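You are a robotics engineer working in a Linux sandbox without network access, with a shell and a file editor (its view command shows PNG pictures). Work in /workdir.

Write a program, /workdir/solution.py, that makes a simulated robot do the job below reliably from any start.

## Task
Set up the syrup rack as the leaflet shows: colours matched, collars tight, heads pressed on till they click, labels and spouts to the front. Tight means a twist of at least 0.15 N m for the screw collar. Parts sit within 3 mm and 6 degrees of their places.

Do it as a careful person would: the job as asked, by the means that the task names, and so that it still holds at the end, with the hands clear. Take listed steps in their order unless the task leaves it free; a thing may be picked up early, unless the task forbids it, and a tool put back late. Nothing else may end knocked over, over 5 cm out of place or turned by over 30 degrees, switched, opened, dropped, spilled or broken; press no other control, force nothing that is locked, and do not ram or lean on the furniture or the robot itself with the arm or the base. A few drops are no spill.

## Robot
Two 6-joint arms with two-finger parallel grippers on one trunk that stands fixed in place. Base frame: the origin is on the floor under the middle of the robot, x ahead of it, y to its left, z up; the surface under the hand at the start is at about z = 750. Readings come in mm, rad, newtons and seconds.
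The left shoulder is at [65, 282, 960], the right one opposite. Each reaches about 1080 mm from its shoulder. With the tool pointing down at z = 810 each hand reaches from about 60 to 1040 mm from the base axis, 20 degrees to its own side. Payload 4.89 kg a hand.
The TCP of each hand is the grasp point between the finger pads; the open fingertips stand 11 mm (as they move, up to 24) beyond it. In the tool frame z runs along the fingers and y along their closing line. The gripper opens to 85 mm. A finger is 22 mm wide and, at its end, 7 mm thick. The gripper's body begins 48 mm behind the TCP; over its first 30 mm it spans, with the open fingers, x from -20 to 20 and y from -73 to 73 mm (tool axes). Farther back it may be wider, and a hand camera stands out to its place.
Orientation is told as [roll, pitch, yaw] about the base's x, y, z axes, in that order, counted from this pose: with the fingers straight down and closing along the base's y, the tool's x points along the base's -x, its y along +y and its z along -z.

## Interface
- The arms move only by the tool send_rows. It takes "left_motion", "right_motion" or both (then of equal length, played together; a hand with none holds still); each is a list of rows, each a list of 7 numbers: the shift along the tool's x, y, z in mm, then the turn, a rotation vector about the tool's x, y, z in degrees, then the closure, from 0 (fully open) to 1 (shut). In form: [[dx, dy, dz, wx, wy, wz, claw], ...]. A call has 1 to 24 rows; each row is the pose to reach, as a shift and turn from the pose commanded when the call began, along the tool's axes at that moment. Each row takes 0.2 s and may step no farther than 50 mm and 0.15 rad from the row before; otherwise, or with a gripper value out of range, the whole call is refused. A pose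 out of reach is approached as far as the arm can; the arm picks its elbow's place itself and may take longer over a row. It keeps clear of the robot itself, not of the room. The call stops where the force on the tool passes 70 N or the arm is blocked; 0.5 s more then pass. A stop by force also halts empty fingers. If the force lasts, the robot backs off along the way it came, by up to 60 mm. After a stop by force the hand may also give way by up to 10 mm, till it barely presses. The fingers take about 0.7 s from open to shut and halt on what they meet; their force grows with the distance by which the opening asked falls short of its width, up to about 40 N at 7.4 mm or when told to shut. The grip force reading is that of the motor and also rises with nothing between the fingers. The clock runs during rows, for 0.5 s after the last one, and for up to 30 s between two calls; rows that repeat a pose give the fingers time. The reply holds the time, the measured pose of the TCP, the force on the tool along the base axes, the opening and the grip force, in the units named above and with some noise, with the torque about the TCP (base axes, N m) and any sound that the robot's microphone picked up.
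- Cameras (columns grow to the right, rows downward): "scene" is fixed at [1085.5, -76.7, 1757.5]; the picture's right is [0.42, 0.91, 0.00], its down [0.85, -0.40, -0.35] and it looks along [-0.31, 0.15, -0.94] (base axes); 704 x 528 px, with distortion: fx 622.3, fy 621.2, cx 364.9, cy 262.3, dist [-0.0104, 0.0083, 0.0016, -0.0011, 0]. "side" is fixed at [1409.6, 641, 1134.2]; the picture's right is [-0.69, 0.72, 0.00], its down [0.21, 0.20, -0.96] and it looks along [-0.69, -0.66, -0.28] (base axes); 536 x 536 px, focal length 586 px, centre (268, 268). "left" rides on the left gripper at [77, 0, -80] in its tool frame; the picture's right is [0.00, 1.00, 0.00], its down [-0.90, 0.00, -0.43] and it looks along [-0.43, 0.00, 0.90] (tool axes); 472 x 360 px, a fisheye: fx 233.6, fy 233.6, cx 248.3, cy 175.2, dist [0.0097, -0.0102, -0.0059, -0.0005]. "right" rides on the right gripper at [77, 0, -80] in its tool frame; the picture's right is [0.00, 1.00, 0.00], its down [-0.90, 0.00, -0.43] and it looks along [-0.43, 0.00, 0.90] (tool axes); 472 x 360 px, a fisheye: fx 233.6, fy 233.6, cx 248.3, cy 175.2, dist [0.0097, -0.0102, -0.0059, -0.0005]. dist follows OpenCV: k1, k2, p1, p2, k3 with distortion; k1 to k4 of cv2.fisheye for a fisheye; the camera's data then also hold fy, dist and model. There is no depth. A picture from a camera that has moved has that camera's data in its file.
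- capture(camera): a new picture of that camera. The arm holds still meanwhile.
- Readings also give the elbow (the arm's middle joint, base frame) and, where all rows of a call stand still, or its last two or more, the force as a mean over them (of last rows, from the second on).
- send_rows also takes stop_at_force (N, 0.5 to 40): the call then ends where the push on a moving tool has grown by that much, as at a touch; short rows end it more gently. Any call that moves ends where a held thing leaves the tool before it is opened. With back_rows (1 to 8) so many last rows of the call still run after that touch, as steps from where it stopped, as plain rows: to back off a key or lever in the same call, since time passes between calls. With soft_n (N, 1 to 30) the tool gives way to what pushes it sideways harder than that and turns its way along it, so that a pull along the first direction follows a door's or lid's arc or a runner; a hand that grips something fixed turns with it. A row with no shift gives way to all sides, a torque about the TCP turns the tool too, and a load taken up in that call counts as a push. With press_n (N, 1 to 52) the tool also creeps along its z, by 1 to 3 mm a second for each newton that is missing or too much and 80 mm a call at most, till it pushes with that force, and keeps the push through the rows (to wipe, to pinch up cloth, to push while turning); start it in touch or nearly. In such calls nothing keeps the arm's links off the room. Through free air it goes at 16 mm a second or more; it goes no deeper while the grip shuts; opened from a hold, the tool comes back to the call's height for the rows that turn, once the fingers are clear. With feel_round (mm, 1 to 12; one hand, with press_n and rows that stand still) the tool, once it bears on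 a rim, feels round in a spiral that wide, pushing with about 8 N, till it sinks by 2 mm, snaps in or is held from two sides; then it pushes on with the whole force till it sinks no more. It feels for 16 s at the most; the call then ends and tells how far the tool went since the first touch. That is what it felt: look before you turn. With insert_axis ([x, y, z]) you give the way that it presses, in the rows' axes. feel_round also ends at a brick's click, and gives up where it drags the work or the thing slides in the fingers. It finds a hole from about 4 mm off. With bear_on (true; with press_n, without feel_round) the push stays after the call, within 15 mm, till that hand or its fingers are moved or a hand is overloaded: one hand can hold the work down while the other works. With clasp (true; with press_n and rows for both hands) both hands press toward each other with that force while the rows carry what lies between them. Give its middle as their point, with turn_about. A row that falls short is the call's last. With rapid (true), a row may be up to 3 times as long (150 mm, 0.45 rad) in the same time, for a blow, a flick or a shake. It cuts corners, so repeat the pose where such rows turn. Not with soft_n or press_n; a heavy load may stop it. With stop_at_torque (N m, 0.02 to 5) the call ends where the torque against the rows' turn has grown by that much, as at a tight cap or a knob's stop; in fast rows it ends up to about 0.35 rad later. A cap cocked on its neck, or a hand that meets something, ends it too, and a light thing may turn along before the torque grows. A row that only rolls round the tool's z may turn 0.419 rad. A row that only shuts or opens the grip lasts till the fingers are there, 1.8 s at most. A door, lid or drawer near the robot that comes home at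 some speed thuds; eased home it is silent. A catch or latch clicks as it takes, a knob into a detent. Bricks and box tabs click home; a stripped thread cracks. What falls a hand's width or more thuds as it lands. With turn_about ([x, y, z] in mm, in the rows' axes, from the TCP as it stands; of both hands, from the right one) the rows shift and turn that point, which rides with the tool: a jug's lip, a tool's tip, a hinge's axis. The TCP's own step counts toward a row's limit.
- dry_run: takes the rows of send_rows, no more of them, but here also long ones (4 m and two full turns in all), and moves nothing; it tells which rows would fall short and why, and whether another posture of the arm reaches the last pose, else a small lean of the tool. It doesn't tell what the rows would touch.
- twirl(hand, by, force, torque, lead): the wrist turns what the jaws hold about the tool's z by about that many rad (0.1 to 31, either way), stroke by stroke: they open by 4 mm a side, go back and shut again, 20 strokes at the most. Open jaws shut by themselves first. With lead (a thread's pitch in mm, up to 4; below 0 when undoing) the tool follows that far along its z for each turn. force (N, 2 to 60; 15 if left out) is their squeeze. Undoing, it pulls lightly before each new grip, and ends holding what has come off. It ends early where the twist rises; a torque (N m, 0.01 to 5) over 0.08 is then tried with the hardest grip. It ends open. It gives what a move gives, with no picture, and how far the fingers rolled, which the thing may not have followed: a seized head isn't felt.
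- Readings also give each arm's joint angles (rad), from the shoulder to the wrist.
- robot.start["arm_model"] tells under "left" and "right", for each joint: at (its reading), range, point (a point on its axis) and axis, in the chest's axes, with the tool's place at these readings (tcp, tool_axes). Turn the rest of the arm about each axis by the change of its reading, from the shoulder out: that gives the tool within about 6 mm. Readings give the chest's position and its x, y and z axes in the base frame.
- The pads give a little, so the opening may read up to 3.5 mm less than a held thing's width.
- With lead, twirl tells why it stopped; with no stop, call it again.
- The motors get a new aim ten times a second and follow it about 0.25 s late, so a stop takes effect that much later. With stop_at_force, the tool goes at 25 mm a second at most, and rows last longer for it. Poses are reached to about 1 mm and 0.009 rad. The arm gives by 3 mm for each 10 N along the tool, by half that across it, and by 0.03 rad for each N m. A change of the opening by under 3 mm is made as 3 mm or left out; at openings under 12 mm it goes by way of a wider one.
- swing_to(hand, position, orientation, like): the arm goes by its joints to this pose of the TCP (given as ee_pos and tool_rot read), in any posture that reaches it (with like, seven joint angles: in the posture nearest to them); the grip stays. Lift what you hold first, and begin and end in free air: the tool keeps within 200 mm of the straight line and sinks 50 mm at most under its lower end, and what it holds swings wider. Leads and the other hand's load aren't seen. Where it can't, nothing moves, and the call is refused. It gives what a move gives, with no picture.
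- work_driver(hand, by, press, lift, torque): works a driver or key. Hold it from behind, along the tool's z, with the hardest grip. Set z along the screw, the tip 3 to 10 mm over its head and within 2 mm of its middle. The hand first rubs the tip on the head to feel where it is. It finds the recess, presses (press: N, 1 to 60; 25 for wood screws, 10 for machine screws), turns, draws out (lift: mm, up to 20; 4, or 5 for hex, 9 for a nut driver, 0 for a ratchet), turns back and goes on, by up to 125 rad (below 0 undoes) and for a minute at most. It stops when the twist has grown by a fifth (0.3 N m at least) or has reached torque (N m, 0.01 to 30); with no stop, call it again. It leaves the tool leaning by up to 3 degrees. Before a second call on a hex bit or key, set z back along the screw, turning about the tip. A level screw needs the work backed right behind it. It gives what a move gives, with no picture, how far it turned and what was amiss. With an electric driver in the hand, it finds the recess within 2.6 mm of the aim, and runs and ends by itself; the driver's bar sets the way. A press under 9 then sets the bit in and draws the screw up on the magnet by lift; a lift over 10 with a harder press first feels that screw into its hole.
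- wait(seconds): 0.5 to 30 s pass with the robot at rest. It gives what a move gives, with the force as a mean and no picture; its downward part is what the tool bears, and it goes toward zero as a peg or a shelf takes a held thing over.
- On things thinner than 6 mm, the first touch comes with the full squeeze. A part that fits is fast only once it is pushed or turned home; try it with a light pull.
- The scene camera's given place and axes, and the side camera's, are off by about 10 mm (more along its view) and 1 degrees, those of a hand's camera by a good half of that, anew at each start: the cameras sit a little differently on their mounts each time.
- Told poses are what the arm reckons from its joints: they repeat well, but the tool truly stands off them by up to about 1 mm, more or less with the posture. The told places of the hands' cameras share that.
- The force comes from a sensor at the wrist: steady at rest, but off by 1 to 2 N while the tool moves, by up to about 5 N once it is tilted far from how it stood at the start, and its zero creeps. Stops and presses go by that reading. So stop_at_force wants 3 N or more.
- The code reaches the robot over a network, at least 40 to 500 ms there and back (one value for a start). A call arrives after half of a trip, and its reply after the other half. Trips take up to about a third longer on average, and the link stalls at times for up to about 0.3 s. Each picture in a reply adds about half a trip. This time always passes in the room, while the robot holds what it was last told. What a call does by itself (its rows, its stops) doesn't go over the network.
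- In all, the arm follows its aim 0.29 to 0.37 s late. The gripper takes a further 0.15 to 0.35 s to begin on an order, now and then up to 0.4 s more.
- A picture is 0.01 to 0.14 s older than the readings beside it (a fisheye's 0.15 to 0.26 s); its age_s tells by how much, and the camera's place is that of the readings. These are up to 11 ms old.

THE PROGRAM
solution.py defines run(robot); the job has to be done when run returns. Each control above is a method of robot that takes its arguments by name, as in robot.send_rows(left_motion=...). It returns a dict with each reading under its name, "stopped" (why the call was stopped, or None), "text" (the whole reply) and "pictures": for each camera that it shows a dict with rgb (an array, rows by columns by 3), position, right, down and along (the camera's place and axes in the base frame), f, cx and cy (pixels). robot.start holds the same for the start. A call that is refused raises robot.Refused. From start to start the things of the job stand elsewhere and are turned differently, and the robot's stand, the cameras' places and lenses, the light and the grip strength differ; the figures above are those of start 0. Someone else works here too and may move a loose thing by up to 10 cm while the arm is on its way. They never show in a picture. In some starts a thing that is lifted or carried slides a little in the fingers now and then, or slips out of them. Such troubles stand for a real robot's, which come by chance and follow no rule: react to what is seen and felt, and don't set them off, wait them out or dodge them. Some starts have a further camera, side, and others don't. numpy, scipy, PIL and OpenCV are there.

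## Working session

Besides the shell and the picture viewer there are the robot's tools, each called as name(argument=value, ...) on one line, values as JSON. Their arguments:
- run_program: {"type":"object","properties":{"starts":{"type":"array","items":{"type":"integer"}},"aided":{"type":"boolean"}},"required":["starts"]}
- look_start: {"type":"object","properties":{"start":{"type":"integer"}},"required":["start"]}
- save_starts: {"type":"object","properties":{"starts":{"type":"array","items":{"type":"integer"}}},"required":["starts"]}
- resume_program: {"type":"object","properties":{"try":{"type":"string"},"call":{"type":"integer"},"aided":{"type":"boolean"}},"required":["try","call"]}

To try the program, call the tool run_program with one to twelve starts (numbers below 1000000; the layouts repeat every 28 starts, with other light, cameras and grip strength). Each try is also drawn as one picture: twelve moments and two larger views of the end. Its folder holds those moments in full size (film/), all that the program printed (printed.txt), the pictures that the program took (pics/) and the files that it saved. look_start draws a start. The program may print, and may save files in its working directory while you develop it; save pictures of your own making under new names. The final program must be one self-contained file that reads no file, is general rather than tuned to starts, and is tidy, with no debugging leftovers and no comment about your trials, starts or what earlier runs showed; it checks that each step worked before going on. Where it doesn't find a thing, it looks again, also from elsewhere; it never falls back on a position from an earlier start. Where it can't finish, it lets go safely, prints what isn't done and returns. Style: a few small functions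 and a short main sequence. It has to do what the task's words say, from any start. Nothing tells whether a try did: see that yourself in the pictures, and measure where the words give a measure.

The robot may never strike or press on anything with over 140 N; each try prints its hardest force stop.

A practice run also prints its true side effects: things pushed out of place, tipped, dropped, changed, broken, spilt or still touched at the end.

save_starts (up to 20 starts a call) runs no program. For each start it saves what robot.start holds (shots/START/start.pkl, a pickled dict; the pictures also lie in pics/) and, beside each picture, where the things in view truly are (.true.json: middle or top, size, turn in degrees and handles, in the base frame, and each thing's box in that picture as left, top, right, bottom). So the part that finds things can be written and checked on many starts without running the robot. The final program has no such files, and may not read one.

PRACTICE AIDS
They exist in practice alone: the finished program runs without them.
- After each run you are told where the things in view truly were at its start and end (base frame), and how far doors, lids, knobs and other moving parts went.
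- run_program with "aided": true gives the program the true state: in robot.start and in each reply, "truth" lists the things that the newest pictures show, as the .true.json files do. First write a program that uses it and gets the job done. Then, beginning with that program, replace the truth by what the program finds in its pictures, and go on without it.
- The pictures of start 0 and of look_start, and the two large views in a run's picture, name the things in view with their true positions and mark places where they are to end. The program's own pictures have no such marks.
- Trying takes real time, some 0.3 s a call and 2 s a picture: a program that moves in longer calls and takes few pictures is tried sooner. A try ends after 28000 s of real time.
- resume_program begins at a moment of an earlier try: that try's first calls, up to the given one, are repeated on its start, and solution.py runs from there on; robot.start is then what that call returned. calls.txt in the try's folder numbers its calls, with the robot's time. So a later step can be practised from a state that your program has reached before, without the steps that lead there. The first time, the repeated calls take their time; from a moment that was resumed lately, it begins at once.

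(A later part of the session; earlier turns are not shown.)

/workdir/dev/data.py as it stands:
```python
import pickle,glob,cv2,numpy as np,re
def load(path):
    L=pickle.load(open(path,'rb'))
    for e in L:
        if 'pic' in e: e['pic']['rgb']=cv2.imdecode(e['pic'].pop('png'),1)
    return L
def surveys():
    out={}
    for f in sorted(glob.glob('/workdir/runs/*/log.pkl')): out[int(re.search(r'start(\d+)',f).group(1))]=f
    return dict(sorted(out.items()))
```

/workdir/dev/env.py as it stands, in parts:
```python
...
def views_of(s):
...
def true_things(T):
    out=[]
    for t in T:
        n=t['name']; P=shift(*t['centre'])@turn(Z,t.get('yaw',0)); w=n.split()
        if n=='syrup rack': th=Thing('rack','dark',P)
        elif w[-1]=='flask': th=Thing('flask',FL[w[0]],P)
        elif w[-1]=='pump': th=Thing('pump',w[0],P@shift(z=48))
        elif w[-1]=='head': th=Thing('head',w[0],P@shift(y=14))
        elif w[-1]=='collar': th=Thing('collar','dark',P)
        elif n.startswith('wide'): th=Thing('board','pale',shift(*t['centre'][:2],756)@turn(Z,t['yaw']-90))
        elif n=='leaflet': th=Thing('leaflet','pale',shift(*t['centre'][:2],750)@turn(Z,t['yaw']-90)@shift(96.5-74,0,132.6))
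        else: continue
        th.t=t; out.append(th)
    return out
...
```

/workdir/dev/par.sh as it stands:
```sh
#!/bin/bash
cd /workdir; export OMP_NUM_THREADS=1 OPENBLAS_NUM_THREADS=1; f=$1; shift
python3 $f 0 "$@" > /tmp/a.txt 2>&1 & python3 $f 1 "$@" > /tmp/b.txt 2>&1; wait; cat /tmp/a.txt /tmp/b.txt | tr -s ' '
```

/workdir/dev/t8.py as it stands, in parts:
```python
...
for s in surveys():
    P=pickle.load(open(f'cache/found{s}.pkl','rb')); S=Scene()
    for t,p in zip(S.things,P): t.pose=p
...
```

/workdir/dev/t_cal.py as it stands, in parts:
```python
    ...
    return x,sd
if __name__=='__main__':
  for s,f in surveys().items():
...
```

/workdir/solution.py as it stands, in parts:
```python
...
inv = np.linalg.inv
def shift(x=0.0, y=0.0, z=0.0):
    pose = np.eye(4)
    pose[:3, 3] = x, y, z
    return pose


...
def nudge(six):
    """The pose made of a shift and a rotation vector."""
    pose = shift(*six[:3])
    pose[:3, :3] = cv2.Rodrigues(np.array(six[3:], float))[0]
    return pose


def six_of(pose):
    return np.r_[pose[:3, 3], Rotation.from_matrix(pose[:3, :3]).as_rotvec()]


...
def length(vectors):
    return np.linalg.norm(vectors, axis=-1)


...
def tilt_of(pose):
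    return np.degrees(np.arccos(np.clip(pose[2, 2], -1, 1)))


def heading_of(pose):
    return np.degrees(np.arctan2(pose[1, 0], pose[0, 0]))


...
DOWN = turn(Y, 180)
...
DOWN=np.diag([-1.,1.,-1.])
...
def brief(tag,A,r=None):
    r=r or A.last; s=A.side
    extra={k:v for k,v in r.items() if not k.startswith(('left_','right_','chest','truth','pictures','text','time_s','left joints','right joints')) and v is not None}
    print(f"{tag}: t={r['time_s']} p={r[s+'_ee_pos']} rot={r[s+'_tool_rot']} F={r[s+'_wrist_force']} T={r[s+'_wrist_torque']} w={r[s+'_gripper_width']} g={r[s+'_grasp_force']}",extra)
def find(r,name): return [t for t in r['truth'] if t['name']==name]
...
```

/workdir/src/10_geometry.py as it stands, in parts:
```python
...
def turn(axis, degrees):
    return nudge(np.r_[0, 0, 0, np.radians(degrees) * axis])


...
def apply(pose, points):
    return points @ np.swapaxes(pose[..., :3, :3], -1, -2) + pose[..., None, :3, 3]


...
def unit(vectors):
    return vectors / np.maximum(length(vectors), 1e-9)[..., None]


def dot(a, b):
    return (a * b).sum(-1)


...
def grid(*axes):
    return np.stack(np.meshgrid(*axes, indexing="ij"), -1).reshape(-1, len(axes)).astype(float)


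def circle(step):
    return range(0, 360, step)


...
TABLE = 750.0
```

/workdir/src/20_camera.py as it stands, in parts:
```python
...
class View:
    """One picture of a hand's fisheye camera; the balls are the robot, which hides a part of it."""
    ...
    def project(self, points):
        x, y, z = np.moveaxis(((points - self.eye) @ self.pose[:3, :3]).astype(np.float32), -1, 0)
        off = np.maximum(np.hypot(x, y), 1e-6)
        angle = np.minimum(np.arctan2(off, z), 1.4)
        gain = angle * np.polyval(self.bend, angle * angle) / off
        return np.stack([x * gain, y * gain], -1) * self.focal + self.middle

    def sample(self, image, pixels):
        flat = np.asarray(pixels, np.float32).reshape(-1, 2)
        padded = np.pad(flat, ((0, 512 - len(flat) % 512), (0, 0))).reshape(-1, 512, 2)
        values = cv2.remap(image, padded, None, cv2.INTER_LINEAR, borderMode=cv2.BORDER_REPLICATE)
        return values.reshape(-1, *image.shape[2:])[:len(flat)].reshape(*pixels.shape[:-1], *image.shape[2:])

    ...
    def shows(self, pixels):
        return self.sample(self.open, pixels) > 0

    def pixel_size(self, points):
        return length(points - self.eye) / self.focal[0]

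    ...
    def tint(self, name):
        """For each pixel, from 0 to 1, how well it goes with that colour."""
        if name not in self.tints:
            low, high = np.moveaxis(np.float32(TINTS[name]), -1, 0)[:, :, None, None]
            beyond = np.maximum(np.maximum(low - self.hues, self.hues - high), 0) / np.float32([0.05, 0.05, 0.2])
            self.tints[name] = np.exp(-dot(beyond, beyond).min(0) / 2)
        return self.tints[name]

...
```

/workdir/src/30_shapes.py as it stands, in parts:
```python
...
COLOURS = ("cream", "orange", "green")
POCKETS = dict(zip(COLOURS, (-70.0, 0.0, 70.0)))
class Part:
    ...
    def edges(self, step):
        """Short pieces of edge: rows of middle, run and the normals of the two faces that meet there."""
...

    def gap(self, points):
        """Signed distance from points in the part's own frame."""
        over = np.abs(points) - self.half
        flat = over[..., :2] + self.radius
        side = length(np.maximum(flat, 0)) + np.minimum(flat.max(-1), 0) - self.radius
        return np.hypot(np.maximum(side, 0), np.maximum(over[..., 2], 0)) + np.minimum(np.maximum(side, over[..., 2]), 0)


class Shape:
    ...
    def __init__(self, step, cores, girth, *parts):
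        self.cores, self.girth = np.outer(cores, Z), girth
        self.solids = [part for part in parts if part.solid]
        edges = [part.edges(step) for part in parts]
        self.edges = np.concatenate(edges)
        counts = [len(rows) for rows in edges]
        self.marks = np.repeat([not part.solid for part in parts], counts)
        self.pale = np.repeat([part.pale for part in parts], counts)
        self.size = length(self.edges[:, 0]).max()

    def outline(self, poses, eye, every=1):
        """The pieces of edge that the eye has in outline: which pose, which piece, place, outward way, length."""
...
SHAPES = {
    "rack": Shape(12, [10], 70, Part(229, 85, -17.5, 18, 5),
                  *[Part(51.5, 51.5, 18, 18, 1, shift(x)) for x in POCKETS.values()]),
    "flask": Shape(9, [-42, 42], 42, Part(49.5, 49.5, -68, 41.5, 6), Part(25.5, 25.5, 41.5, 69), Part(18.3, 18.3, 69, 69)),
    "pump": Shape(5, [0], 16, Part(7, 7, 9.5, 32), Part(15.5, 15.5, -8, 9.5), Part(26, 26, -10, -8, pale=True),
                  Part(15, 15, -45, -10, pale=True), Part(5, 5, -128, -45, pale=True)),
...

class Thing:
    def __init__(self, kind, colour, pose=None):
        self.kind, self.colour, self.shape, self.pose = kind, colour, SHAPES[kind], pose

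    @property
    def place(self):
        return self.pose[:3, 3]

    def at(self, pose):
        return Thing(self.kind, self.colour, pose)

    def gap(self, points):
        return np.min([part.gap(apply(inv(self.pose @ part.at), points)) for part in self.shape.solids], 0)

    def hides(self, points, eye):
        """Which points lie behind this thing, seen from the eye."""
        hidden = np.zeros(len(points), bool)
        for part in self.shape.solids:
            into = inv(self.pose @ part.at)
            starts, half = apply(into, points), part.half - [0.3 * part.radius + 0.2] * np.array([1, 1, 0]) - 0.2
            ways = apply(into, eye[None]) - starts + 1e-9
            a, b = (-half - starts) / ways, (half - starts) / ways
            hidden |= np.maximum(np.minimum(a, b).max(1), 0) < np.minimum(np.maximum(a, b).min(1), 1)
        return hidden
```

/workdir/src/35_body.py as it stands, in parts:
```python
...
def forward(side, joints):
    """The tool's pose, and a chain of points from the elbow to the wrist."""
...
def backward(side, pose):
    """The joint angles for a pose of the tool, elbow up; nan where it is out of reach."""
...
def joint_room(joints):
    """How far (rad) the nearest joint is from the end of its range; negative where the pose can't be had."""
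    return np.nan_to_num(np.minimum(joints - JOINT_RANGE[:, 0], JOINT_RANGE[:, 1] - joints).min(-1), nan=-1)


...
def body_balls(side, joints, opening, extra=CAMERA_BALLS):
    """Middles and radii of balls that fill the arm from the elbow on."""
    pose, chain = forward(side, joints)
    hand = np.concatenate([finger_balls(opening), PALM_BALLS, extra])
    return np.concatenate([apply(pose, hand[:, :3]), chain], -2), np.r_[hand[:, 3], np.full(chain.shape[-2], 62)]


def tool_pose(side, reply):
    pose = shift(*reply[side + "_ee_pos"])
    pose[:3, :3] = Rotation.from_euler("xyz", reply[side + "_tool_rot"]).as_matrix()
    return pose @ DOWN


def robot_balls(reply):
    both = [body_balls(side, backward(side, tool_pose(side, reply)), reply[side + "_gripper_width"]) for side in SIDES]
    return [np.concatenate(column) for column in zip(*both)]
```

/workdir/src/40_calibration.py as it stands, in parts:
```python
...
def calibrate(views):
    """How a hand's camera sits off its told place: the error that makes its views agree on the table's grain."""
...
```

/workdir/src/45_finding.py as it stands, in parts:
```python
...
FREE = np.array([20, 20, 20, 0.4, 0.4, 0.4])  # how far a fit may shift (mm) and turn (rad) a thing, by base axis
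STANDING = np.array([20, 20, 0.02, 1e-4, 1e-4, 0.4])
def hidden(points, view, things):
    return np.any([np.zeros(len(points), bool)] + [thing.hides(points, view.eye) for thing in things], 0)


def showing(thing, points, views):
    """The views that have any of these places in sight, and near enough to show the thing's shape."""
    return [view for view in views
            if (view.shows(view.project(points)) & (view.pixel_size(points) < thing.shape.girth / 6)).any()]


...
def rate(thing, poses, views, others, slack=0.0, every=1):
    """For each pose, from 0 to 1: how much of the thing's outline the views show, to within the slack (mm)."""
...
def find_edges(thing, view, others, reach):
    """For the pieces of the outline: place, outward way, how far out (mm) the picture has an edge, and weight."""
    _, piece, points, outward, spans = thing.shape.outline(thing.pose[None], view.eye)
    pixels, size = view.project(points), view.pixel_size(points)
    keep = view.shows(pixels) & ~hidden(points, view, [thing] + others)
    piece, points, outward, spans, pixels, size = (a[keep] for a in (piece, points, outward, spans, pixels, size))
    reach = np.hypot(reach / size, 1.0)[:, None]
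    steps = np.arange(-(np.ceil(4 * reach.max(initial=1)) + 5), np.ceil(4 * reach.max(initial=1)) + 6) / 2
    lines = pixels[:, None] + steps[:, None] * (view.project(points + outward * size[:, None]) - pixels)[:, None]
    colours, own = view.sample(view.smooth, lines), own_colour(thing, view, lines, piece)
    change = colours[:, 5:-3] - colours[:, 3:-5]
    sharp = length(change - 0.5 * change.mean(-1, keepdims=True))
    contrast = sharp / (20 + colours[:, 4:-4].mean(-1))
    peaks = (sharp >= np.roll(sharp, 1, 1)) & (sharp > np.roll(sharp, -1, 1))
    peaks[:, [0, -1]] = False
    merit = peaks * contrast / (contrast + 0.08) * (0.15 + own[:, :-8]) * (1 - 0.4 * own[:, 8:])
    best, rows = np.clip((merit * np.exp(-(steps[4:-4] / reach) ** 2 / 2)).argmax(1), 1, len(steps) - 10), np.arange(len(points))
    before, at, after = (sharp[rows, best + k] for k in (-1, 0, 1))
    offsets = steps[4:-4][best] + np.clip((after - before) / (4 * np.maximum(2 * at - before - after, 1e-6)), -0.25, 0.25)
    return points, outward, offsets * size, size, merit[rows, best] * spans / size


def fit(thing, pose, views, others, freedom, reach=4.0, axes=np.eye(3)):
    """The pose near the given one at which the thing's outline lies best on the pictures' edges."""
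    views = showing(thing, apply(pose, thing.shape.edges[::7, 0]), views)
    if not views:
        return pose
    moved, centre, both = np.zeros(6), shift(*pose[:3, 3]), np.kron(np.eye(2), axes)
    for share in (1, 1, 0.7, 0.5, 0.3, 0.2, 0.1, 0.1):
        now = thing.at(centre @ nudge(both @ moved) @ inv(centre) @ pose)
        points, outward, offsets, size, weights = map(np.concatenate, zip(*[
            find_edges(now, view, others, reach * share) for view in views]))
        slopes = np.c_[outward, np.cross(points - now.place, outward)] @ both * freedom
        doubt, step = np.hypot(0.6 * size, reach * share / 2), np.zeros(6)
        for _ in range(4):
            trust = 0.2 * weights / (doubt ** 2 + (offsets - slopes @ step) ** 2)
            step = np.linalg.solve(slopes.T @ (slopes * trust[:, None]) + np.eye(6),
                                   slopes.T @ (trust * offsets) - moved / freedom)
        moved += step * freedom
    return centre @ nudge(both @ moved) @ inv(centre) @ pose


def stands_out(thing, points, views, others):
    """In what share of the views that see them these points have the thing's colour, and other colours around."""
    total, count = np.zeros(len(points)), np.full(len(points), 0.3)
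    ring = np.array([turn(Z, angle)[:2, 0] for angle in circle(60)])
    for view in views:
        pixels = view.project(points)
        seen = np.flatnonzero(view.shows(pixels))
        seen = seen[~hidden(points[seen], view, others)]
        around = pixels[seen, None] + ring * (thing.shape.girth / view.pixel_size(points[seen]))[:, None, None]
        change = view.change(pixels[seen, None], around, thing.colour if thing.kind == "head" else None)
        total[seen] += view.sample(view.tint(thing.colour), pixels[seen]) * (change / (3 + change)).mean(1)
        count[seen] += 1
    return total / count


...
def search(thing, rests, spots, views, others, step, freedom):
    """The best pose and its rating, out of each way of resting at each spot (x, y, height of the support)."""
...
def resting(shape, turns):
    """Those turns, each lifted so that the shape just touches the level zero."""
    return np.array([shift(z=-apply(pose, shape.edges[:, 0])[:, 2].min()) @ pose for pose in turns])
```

View /workdir/view/a.png

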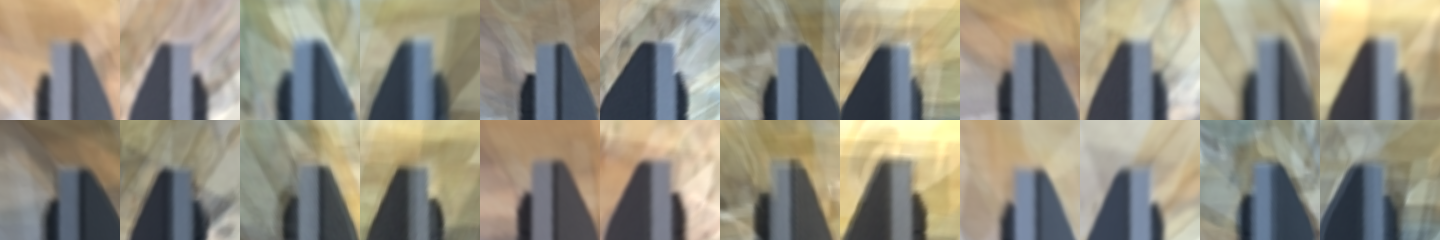

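```bash
cd /workdir && cat > dev/t14.py <<'E'
exec(open('/workdir/dev/env.py').read())
R=[]
for s in list(surveys())[int(sys.argv[1])::2]:
    V,T=views_of(s); TH=true_things(T)
    for th in TH:
        if th.kind!='flask' or th.t['tilt']: continue
        o=[t for t in TH if t is not th and not(t.kind=='flask' and t.t['tilt'])]
        th.pose=fit(th,th.pose,V[:12],o,STANDING)
        for v in V:
            for k in range(4):
                P=th.pose@turn(Z,90*k); pts=apply(P,grid([-12,-6,0,6,12],[-25.2],np.arange(-58,38,3.)))
                fac=-dot(unit(v.eye-pts.mean(0)),P[:3,1]); px=v.project(pts)
                if fac<.12 or not v.shows(px).all() or hidden(pts,v,o).any(): continue
                R.append((s,th.colour,k,fac,v.pixel_size(pts).mean(),v.sample(v.hues,px).reshape(5,-1,3)))
pickle.dump(R,open(f'cache/r{sys.argv[1]}.pkl','wb'))
E
dev/par.sh dev/t14.py; python3 - <<'E'
import pickle,numpy as np
np.set_printoptions(precision=2,suppress=True,linewidth=200)
R=pickle.load(open('/workdir/cache/r0.pkl','rb'))+pickle.load(open('/workdir/cache/r1.pkl','rb')); z=np.arange(-58,38,3.)
print(z); print(np.median([r[5].mean(0) for r in R if r[1]=='orange' and r[2]==0 and r[3]>.5],0)[:,1]); print(np.median([r[5].mean(0) for r in R if r[1]=='cream' and r[2]==0 and r[3]>.5],0).T)
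on=(z>-20)&(z<22); off=(z<-30)&(z>-50)
for c in('cream','green','orange'):
  for lo,hi in((.12,.25),(.25,.4),(.4,.6),(.6,1)):
    o=[]
    for lab in(1,0):
        d=np.array([r[5][:,on].mean((0,1))-r[5][:,off].mean((0,1)) for r in R if r[1]==c and (r[2]==0)==lab and lo<r[3]<hi and r[4]<2.6])
        o.append('%d %s'%(len(d),np.percentile(d[:,{'cream':1,'green':0,'orange':1}[c]],[2,10,50,90,98])))
        if c=='cream':
            d=np.array([np.abs(np.diff(r[5][:,(z>-22)&(z<26),2].mean(0)[::2],2)).mean() for r in R if r[1]==c and (r[2]==0)==lab and lo<r[3]<hi and r[4]<2.6]); o.append(str(np.percentile(d,[2,50,98])))
    print(c,lo,*o)
E
```

```text
[-58. -55. -52. -49. -46. -43. -40. -37. -34. -31. -28. -25. -22. -19. -16. -13. -10.  -7.  -4.  -1.   2.   5.   8.  11.  14.  17.  20.  23.  26.  29.  32.  35.]
[-0.17 -0.11 -0.09 -0.05 -0.02 -0.01 -0.01 -0.06 -0.14 -0.25 -0.34 -0.41 -0.44 -0.45 -0.46 -0.46 -0.46 -0.46 -0.46 -0.46 -0.46 -0.46 -0.46 -0.46 -0.46 -0.45 -0.44 -0.4  -0.29 -0.13  0.01  0.05]
[[-0.15 -0.15 -0.15 -0.15 -0.15 -0.14 -0.15 -0.15 -0.15 -0.15 -0.15 -0.16 -0.16 -0.17 -0.17 -0.17 -0.17 -0.17 -0.17 -0.17 -0.16 -0.17 -0.17 -0.17 -0.16 -0.16 -0.16 -0.15 -0.15 -0.14 -0.14 -0.14]
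 [-0.36 -0.35 -0.35 -0.35 -0.35 -0.35 -0.36 -0.36 -0.38 -0.39 -0.42 -0.44 -0.45 -0.46 -0.46 -0.46 -0.46 -0.46 -0.46 -0.46 -0.46 -0.46 -0.46 -0.46 -0.46 -0.45 -0.45 -0.42 -0.4  -0.37 -0.36 -0.36]
 [ 0.23  0.25  0.27  0.28  0.29  0.31  0.33  0.34  0.36  0.38  0.41  0.44  0.45  0.45  0.46  0.47  0.45  0.43  0.41  0.43  0.43  0.38  0.37  0.43  0.47  0.48  0.46  0.44  0.42  0.41  0.42  0.44]]
cream 0.12 14 [-0.15 -0.14 -0.04  0.02  0.02] [0.01 0.02 0.03] 71 [-0.07 -0.02  0.02  0.1   0.17] [0.   0.   0.01]
cream 0.25 11 [-0.15 -0.14 -0.12 -0.02 -0.01] [0.02 0.05 0.12] 62 [-0.03 -0.02  0.03  0.08  0.14] [0.   0.01 0.01]
cream 0.4 22 [-0.15 -0.12 -0.08 -0.07 -0.05] [0.05 0.08 0.14] 74 [-0.01 -0.01  0.02  0.05  0.08] [0.   0.01 0.01]
cream 0.6 7 [-0.11 -0.11 -0.09 -0.08 -0.08] [0.08 0.11 0.15] 39 [-0.01 -0.    0.01  0.02  0.03] [0.   0.   0.01]
green 0.12 18 [-0.02  0.03  0.1   0.19  0.21] 55 [-0.09 -0.03 -0.    0.04  0.08]
green 0.25 8 [0.17 0.2  0.26 0.28 0.3 ] 44 [-0.07 -0.05 -0.01  0.05  0.08]
green 0.4 15 [0.28 0.31 0.44 0.49 0.5 ] 41 [-0.06 -0.04 -0.02  0.01  0.03]
green 0.6 10 [0.52 0.53 0.55 0.59 0.65] 29 [-0.08 -0.04  0.    0.03  0.06]
orange 0.12 19 [-0.38 -0.29 -0.04 -0.    0.01] 48 [-0.08 -0.02  0.04  0.23  0.35]
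orange 0.25 22 [-0.5  -0.39 -0.18 -0.06 -0.05] 49 [-0.08 -0.02  0.07  0.17  0.25]
orange 0.4 13 [-0.66 -0.64 -0.27 -0.18 -0.17] 39 [-0.01  0.01  0.08  0.3   0.37]
orange 0.6 8 [-0.8  -0.78 -0.47 -0.32 -0.31] 15 [-0.03 -0.01  0.18  0.31  0.33]
```

```bash
cd /workdir && python3 - <<'E'
s=open('src/30_shapes.py').read()
a=s.index('class Thing'); b=s.index('    def hides')
s=s[:a]+'''class Thing:
    def __init__(self, kind, colour, pose=None):
        self.kind, self.colour, self.shape, self.pose = kind, colour, SHAPES[kind], pose
        self.rating, self.faces_known, self.home = 0.0, kind not in ("flask", "rack"), False

    def __str__(self):
        return self.kind if self.colour in ("pale", "dark") else f"{self.colour} {self.kind}"

    @property
    def place(self):
        return self.pose[:3, 3]

    def at(self, pose):
        return Thing(self.kind, self.colour, pose)

    def gap(self, points):
        """The distance from each point to the thing; exact only near by."""
        gaps = length(points - self.place) - self.shape.size
        near = gaps < 90
        if near.any():
            gaps[near] = np.min([part.gap(apply(inv(self.pose @ part.at), points[near])) for part in self.shape.solids], 0)
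        return gaps

'''+s[b:]
s=s.replace('''        self.size = length(self.edges[:, 0]).max()
''','''        self.size = length(self.edges[:, 0]).max()
        self.balls = np.concatenate([part.balls() for part in self.solids])
''').replace('''    def gap(self, points):
        """Signed''','''    def balls(self):
        """Balls (x, y, z, radius) that roughly fill the part."""
        radius = max(self.half.min(), 4)
        spans = np.maximum(self.half - radius, 0)
        middles = grid(*[np.linspace(-span, span, 1 + int(np.ceil(span / radius))) for span in spans])
        return np.c_[apply(self.at, middles), np.full(len(middles), radius)]

    def gap(self, points):
        """Signed''')
open('src/30_shapes.py','w').write(s)
s=open('src/45_finding.py').read()
a=s.index('def fit('); b=s.index('def stands_out')
s=s[:a]+'''def fit(thing, pose, views, others, freedom, reach=4.0, axes=np.eye(3), riders=()):
    """The pose near the given one at which the outline, with that of its riders, lies best on the pictures' edges."""
    views = showing(thing, apply(pose, thing.shape.edges[::7, 0]), views)
    moved, centre, both, motion = np.zeros(6), shift(*pose[:3, 3]), np.kron(np.eye(2), axes), np.eye(4)
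    for share in (1, 1, 0.7, 0.5, 0.3, 0.2, 0.1, 0.1) if views else ():
        group = [member.at(motion @ member.pose) for member in (thing.at(pose), *riders)]
        points, outward, offsets, size, weights = map(np.concatenate, zip(*[
            find_edges(member, view, group + others, reach * share) for view in views for member in group]))
        slopes = np.c_[outward, np.cross(points - group[0].place, outward)] @ both * freedom
        doubt, step = np.hypot(0.6 * size, reach * share / 2), np.zeros(6)
        for _ in range(4):
            trust = 0.2 * weights / (doubt ** 2 + (offsets - slopes @ step) ** 2)
            step = np.linalg.solve(slopes.T @ (slopes * trust[:, None]) + np.eye(6),
                                   slopes.T @ (trust * offsets) - moved / freedom)
        moved += step * freedom
        motion = centre @ nudge(both @ moved) @ inv(centre)
    return motion @ pose


'''+s[b:]
s=s.replace("~hidden(points, view, [thing] + others)","~hidden(points, view, others)")
s+='''

def label_sign(view, pose, others):
    """How surely (1) or surely not (-1) the front face of a flask at this pose bears lines of print on paper."""
    points = apply(pose, grid(np.arange(-12, 13, 6), [-25.2], np.arange(-19, 24, 6)))
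    pixels = view.project(points)
    ripple = np.abs(np.diff(view.sample(view.hues, pixels)[:, 2].reshape(5, -1).mean(0), 2)).mean()
    paper = view.sample(view.tint("pale"), pixels).mean()
    return np.clip(min(ripple / 0.022, paper / 0.3) - 1, -1, 1) * face_on(view, pose, points, others)


def plates_sign(view, pose, others):
    """How surely (1) or surely not (-1) the front of a rack at this pose bears the coloured name plates."""
    points = [apply(pose, grid(POCKETS[colour] + np.arange(-20, 21, 10), [-43], [-5, 5])) for colour in ("orange", "green")]
    orange, green = (view.sample(view.hues, view.project(some))[:, 0].mean() for some in points)
    return np.clip((orange - green) / 0.2 - 1, -1, 1) * face_on(view, pose, np.concatenate(points), others)


def face_on(view, pose, points, others):
    """From 0 to 1: how well the view shows these points of a front face."""
    if not view.shows(view.project(points)).all() or hidden(points, view, others).mean() > 0.15:
        return 0.0
    facing = -dot(unit(view.eye - points.mean(0)), pose[:3, 1])
    return np.clip((facing - 0.15) / view.pixel_size(points).mean() * 7 - 0.3, 0, 1)
'''
open('src/45_finding.py','w').write(s)
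E
cat > src/50_scene.py <<'E'

# ---------------------------------------------------------------- what stands where

REGION = (420, 1020), (-640, 640)
STAND_HOLES = grid([-85], [-72, 0, 72], [4])  # in the board's frame: where the tips of the pumps hang
SEEN = 0.33  # the rating from which a thing counts as seen
GROUND = grid(*[np.arange(*span, 5) for span in REGION], [TABLE]).reshape(np.ptp(REGION[0]) // 5, -1, 3)


def turns(headings, tilts=(0,), rolls=(0,)):
    return [turn(Z, a) @ turn(Y, b) @ turn(Z, c) for a, b, c in itertools.product(headings, tilts, rolls)]


STANDS = {"leaflet": turns(range(-30, 31, 6)), "board": turns(range(-30, 31, 6)), "rack": turns(range(0, 180, 8)),
          "flask": turns(range(0, 90, 15)), "pump": turns([0]), "collar": turns([0]), "head": turns(circle(15))}
TIPPED = {"flask": turns(circle(15), (90, 72), (0, 45)) + turns(circle(20), (15, 35, 55), (0, 45))}
STEPS = {"leaflet": 20, "board": 14, "rack": 10, "flask": 10, "pump": 3, "collar": 4, "head": 3.5}


def upright(thing):
    return tilt_of(thing.pose) < 3


class Scene:
    def __init__(self):
        self.leaflet, self.board, self.rack = Thing("leaflet", "pale"), Thing("board", "pale"), Thing("rack", "dark")
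        self.flasks, self.pumps, self.heads = ({colour: Thing(kind, colour) for colour in COLOURS[::-1]}
                                               for kind in ("flask", "pump", "head"))
        self.collars = {colour: Thing("collar", "dark") for colour in COLOURS[::-1]}
        self.things = [self.leaflet, self.board, self.rack]
        for group in (self.flasks, self.pumps, self.collars, self.heads):
            self.things += group.values()
        self.room = None

    def besides(self, *these):
        return [thing for thing in self.things if thing.pose is not None and thing not in these]

    def stack(self, colour):
        """What has been put together in that colour's pocket, from the flask up."""
        return [group[colour] for group in (self.flasks, self.pumps, self.collars, self.heads) if group[colour].home]

    def find(self, thing, views):
        """Searches the views for the thing; its pose is None if they don't show it."""
        others, step = self.besides(thing), STEPS[thing.kind]
        spots = grid(*[np.arange(*span, step) for span in REGION], [TABLE])
        if thing.kind == "pump":
            spots = apply(self.board.pose, STAND_HOLES)
        if thing.kind in ("collar", "head"):
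            spots = apply(self.board.pose, grid(np.arange(-60, 120, step), np.arange(-110, 110, step), [0]))
        freedom = FREE if thing.kind == "flask" else STANDING
        pose, thing.rating = max((search(thing, resting(thing.shape, ways[thing.kind]), spots, views, others, step, freedom)
                                  for ways in (STANDS, TIPPED) if thing.kind in ways), key=lambda found: found[1])
        thing.pose = pose if thing.rating > SEEN else None
        if thing.kind == "flask" and thing.pose is not None and tilt_of(pose) < 4:
            support = min((TABLE, TABLE + 6), key=lambda height: abs(pose[2, 3] - 69 - height))
            thing.pose = fit(thing, shift(*pose[:2, 3], support + 69) @ turn(Z, heading_of(pose)), views, others, STANDING)
        if thing.kind in ("flask", "rack") and thing.pose is not None:
            self.find_front(thing, views)

    def find_front(self, thing, views):
        """Turns the pose of a flask or the rack so that its front is the side with the label or the name plates."""
        sign, poses = (label_sign, turns(circle(90))) if thing.kind == "flask" else (plates_sign, turns(circle(180)))
        votes = [sum(sign(view, thing.pose @ pose, self.besides(thing)) for view in views) for pose in poses]
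        thing.pose = thing.pose @ poses[np.argmax(votes)]
        thing.faces_known = max(votes) - sorted(votes)[-2] > 0.6 and max(votes) > -0.3

    def map_room(self, views):
        """For each spot of the table, how far it is to anything but bare wood and the things that are known."""
        spots = GROUND.reshape(-1, 3)
        wood, count = np.zeros(len(spots)), np.zeros(len(spots))
        for view in views:
            pixels = view.project(spots)
            seen = view.shows(pixels) & (view.pixel_size(spots) < 3) & ~hidden(spots + 2 * Z, view, self.besides())
            wood, count = wood + seen * view.sample(view.tint("wood"), pixels), count + seen
        under = np.any([thing.gap(spots + 10 * Z) < 8 for thing in (self.rack, *self.flasks.values())
                        if thing.pose is not None and thing.place[2] < TABLE + 60], 0)
        bare = ((wood > 0.3 * count) | under).reshape(GROUND.shape[:2]).astype(np.uint8)
        bare = cv2.morphologyEx(bare, cv2.MORPH_CLOSE, np.ones((3, 3)))
        self.room = 5 * cv2.distanceTransform(np.pad(bare, 1), cv2.DIST_L2, 5)[1:-1, 1:-1]

    def room_at(self, points):
        cells = np.clip(np.round((points - GROUND[0, 0])[..., :2] / 5).astype(int), 0, np.array(self.room.shape) - 1)
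        return self.room[cells[..., 0], cells[..., 1]]
E
cat > src/60_hand.py <<'E'

# ---------------------------------------------------------------- moving a hand

OPEN = 85.0
OVERHEAD = TABLE + 185  # a hand and its load stay above this while they travel


class Trouble(Exception):
    """A step did not go as planned; it may go better after another look."""


def between(start, end, step):
    """Poses along the straight way, no more than step mm and a small turn apart."""
    way = np.r_[end[:3, 3] - start[:3, 3], six_of(end @ inv(start))[3:]]
    count = int(max(length(way[:3]) / step, length(way[3:]) / (0.003 * step))) + 1
    poses = [nudge(way * k / count) @ shift(*-start[:3, 3]) @ start for k in range(1, count + 1)]
    return [shift(*start[:3, 3]) @ pose for pose in poses]


class Hand:
    def __init__(self, robot, side, scene):
        self.robot, self.side, self.scene, self.reply = robot, side, scene, robot.start
        self.opening, self.camera_error = OPEN, np.zeros(6)
        self.load = self.hold = None  # the thing in the fingers, and its pose in the tool's frame

    @property
    def pose(self):
        return tool_pose(self.side, self.reply)

    @property
    def width(self):
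        return self.reply[self.side + "_gripper_width"]

    def send(self, poses, **options):
        """Goes through these poses and comes to rest; tells whether something stopped it."""
        poses, start = [*poses, *[poses[-1]] * 3], self.pose
        for first in range(0, len(poses), 20):
            rows = [[*six_of(inv(start) @ pose) * np.repeat([1, 180 / np.pi], 3), 1 - self.opening / OPEN]
                    for pose in poses[first:first + 20]]
            self.reply = self.robot.send_rows(**{self.side + "_motion": np.array(rows).tolist()}, **options)
            start = poses[min(first + 20, len(poses)) - 1]
            self.mind_load()
            if self.reply["stopped"]:
                return True
        return False

    def mind_load(self):
        if self.load:
            self.load.pose = self.pose @ self.hold
            if self.width < 3:
                lost, self.load = self.load, None
                lost.rating = 0
                raise Trouble(f"the {lost} slipped out of the fingers")

    def glide(self, pose, step=25):
        if self.send(between(self.pose, pose, step)):
            raise Trouble(f"the {self.side} hand was stopped on its way")

    def settle_at(self, pose):
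        self.glide(pose, 15)
        if length(self.pose[:3, 3] - pose[:3, 3]) > 0.3:
            self.glide(pose)

    def feel(self, pose, force, step=5):
        """Goes there slowly, unless it touches something; tells whether it did."""
        return self.send(between(self.pose, pose, max(step, length(pose[:3, 3] - self.pose[:3, 3]) / 16)), stop_at_force=force)

    def spread(self, opening):
        self.opening = opening
        self.send([self.pose])

    def let_go(self, opening):
        self.load = None
        self.spread(opening)

    def look(self):
        picture = self.robot.capture(camera=self.side)["pictures"][self.side]
        return View(picture, robot_balls(self.reply), self.camera_error)

    def balls(self, joints, opening):
        carried = np.zeros((0, 4))
        if self.load:
            carried = np.c_[apply(self.hold, self.load.shape.balls[:, :3]), self.load.shape.balls[:, 3]]
        return body_balls(self.side, joints, opening, np.r_[CAMERA_BALLS, carried])

    def clearance(self, joints, opening, things, floor=TABLE):
        """For each posture, the least gap between the arm with its load and these things or the floor."""
        middles, radii = self.balls(joints, opening)
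        return (np.min([middles[..., 2] - floor] + [thing.gap(middles) for thing in things], 0) - radii).min(-1)

    def raised(self, joints):
        """That posture, raised at the shoulder by ever more, from where the hand is overhead on."""
        postures = joints - np.outer(np.arange(0, 0.9, 0.03), [0, 1, 0, 1, 0, 0])
        first = np.argmax(self.clearance(postures, self.width, [], OVERHEAD) > 0)
        return postures[first::3][:5]

    def route(self, pose):
        """Postures that lead there over the things on the table."""
        start, end = backward(self.side, self.pose), backward(self.side, pose)
        if joint_room(end) < -0.05:
            raise Trouble(f"the {self.side} hand can't reach where it has to go")
        things, opening = self.scene.besides(self.load), self.width if self.load else self.opening
        wanted = min(20, self.clearance(np.array([start, end]), opening, things).min() - 2)
        for up, down in sorted(itertools.product(self.raised(start), self.raised(end)), key=lambda two: -two[0][1] - two[1][1]):
            way = np.concatenate([np.linspace(a, b, 2 + int(np.abs(a - b).max() / 0.02))
                                  for a, b in ((start, up), (up, down), (down, end))])
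            if self.clearance(way[::2], opening, things).min() > wanted:
                return way
        raise Trouble(f"the {self.side} hand has no clear way")

    def travel(self, pose):
        way = self.route(pose)
        poses = forward(self.side, way)[0]
        turned = Rotation.from_matrix(np.swapaxes(poses[:-1, :3, :3], 1, 2) @ poses[1:, :3, :3]).magnitude()
        rows = np.r_[0, np.cumsum(np.maximum(length(np.diff(poses[:, :3, 3], axis=0)) / 38, turned / 0.12) + 1e-9)]
        paces = np.minimum(1, 0.35 * np.arange(1, int(rows[-1]) + 5))
        paces = np.cumsum(np.minimum(paces, paces[::-1]))
        postures = np.array([np.interp(paces * rows[-1] / paces[-1], rows, joint) for joint in way.T]).T
        if self.send(list(forward(self.side, postures)[0])):
            raise Trouble(f"the {self.side} hand was stopped on its way")
E
cat > src/70_looking.py <<'E'

# ---------------------------------------------------------------- looking

# For the right hand, mirrored for the left: the spot in view, and the heading, lean and length of the line of sight.
SURVEY = [((700, -300), 0, 25, 440), ((740, -280), 80, 30, 470), ((720, -260), 150, 10, 430),
          ((660, -260), 0, 0, 430), ((720, -300), -80, 30, 470), ((760, -20), 20, 18, 425)]
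PARKED = np.array([420, -520, 1130])


def viewpoint(target, heading, lean, distance):
    """The pose of the tool whose camera has the target a little above the middle of its picture."""
    return shift(*target) @ turn(Z, heading) @ turn(Y, -lean) @ shift(z=distance) @ turn(Y, 15) @ DOWN @ shift(-77, 0, 80)


def survey(hand):
    views, mirror = [], SIDES[hand.side]
    for spot, heading, lean, distance in SURVEY:
        hand.travel(viewpoint(np.r_[spot, TABLE] * mirror, heading * mirror[1], lean, distance))
        views.append(hand.look())
    return views


def look_around(hand, target, count=3, distance=290):
    """Pictures of the target from sides as different as the arm can reach."""
    poses = np.array([viewpoint(target, *way, distance) for way in grid(circle(20), (15, 25, 38))])
    joints, things = backward(hand.side, poses), hand.scene.besides(hand.load)
    usable = joint_room(joints) > 0.05
    usable[usable] = hand.clearance(joints[usable], OPEN, things, TABLE + 110) > 25
    poses = poses[usable]
    eyes = apply(poses, np.array([[77, 0, -80]]))[:, 0]
    chosen, views = [int(length(eyes - hand.pose[:3, 3]).argmin())] if len(poses) else [], []
    while 0 < len(chosen) < count:
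        chosen.append(int(length(eyes[:, None] - eyes[chosen]).min(1).argmax()))
    for k in sorted(set(chosen), key=lambda k: joints[usable][k, 5]):
        hand.travel(poses[k])
        views.append(hand.look())
    return views


class Cell:
    """The robot's two hands and what they know of the table."""

    def __init__(self, robot):
        self.scene = Scene()
        self.hands = [Hand(robot, side, self.scene) for side in SIDES]

    def use(self, hand):
        """Gets the other hand out of the way."""
        for other in self.hands:
            if other is not hand:
                park(other)
        return hand

    def nearest(self, place):
        return self.use(min(self.hands, key=lambda hand: length(ARM_BASE * SIDES[hand.side] - place)))

    def get_to_know(self):
        views = []
        for hand in self.hands:
            hand.glide(shift(z=60) @ hand.pose)
        for hand in self.hands:
            own = survey(self.use(hand))
            hand.camera_error = calibrate(own)
            views += own
        for thing in self.scene.things:
            if thing is self.scene.pumps["green"]:
                views += look_around(self.use(self.hands[1]), apply(self.scene.board.pose, np.array([[45, 0, 0]]))[0])
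            self.scene.find(thing, views)
        self.scene.map_room(views)

    def look_for(self, thing):
        """Finds the thing anew: where it was last, then over the whole table."""
        views = []
        if thing.pose is not None:
            target = np.r_[thing.place[:2], TABLE + 40]
            views = look_around(self.nearest(target), target, 4, 340)
            self.scene.find(thing, views)
        for hand in self.hands:
            if thing.pose is None:
                views += survey(self.use(hand))
                self.scene.find(thing, views)
        if thing.pose is None:
            raise Trouble(f"the {thing} is nowhere to be seen")

    def know(self, thing):
        """Makes sure that the thing's pose is known, and which side is its front."""
        if thing.pose is None or thing.rating < SEEN:
            self.look_for(thing)
        if not thing.faces_known and upright(thing):
            self.scene.find_front(thing, look_around(self.nearest(thing.place), thing.place, 4, 260))


def park(hand):
    pose = shift(*PARKED * SIDES[hand.side]) @ DOWN
    if length(hand.pose[:3, 3] - pose[:3, 3]) > 20:
        hand.travel(pose)


def confirm(hand, view, thing, riders=()):
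    """Refits the thing, with what rides on it, to a new picture; it is in trouble if that doesn't show it there."""
    others = hand.scene.besides(thing, *riders)
    freedom = STANDING if upright(thing) else np.array([3, 3, 1, 0.02, 0.02, 0.05])
    motion = fit(thing, thing.pose, [view], others, freedom, riders=riders) @ inv(thing.pose)
    riders = [rider for rider in riders if rider is not thing]
    rating = rate(thing, (motion @ thing.pose)[None], [view], others + [rider.at(motion @ rider.pose) for rider in riders])[0]
    if rating < 0.6 * thing.rating:
        thing.rating = 0
        raise Trouble(f"the {thing} is not where it was")
    for member in (thing, *riders):
        member.pose = motion @ member.pose


def check_hold(hand, view):
    """Measures how the load sits in the fingers."""
    load = hand.load
    freedom = np.array([2, 1, 0.1, 0.003, 0.05, 0.2 if load.kind == "head" else 0.003])
    load.pose = fit(load, hand.pose @ hand.hold, [view], [], freedom, 2.5, hand.pose[:3, :3])
    hand.hold = inv(hand.pose) @ load.pose
E
cat > src/80_handling.py <<'E'

# ---------------------------------------------------------------- taking and placing

STANDOFF = 75
# By kind: the width between the pads, the opening to come with, and the straight lift that frees it.
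HANDLING = {"flask": (50, 68, 45), "pump": (16, 40, 135), "collar": (35, 54, 35), "head": (25, 46, 35), "rack": (20, 42, 20)}
UP = shift(z=1)


def grips(rolls, leans, points, backs):
    """Poses of the tool in a thing's frame that come at a point of it, and a cost for leaning and hanging back."""
    ways = list(itertools.product(rolls, leans, points, backs))
    poses = [shift(*point) @ turn(Z, roll) @ turn(Y, lean) @ DOWN @ shift(z=-back) for roll, lean, point, back in ways]
    return np.array(poses), np.array([abs(lean) / 10 + (back - backs[0]) / 8 for _, lean, _, back in ways])


GRIPS = {
    "flask": grips((90, 270, 0, 180), range(-90, 91, 15), (32 * Z, 8 * Z), (0, 9)),
    "pump": grips(circle(15), range(-30, 31, 10), (-3 * Z,), (22,)),
    "collar": grips(circle(15), range(-20, 21, 10), (0 * Z,), (17,)),
    "head": grips((90, 270), range(-20, 21, 10), (3 * Z,), (19,)),
    "rack": grips((90, 270), range(-20, 21, 10), (-35 * X, 35 * X), (20,)),
}


def awkwardness(hand, poses, opening, lift, things, floor):
    """For each pose of the tool, a cost for how near it comes to things and to the arm's limits; inf if too near."""
    stations = np.stack([poses @ shift(z=-back) for back in (0, 18, 42, STANDOFF)]
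                        + [shift(z=share * lift) @ poses for share in (0.4, 1)], 1)
    joints = backward(hand.side, stations)
    room, gap = joint_room(joints).min(1), np.full(len(poses), -1.0)
    room[np.abs(joints - joints[:, :1]).max((1, 2)) > 1] = -1
    if (room > 0).any():
        gap[room > 0] = hand.clearance(joints[room > 0], opening, things, floor).min(1)
    return np.where(gap > 1, np.maximum(9 - gap, 0) ** 2 / 6 + np.maximum(0.3 - room, 0) * 15, np.inf)


def plan(cell, thing, goals, costs):
    """The best hand, grip and goal for bringing the thing to one of the goals; None if there is no way."""
    (poses, own_costs), (_, opening, lift), scene = GRIPS[thing.kind], HANDLING[thing.kind], cell.scene
    others, floor = scene.besides(thing), TABLE + (13 if thing.kind == "flask" else 0)
    best, least = None, np.inf
    for hand in cell.hands:
        at_start = own_costs + awkwardness(hand, thing.pose @ poses, opening, lift, others + [thing] * (thing.kind == "flask"), floor)
        usable = [k for k in np.argsort(at_start)[:40] if at_start[k] < least]
        for goal, cost in zip(goals, costs):
            if usable and cost + at_start.min() < least:
                total = cost + at_start[usable] + awkwardness(hand, goal @ poses[usable], opening, lift, others, floor)
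                if total.min() < least:
                    best, least = (hand, poses[usable[total.argmin()]], goal), total.min()
    return best


def take(hand, thing, grip):
    """Looks once more from close by, grips the thing and lifts it clear."""
    width, hand.opening, lift = HANDLING[thing.kind]
    hand.travel(thing.pose @ grip @ shift(z=-STANDOFF))
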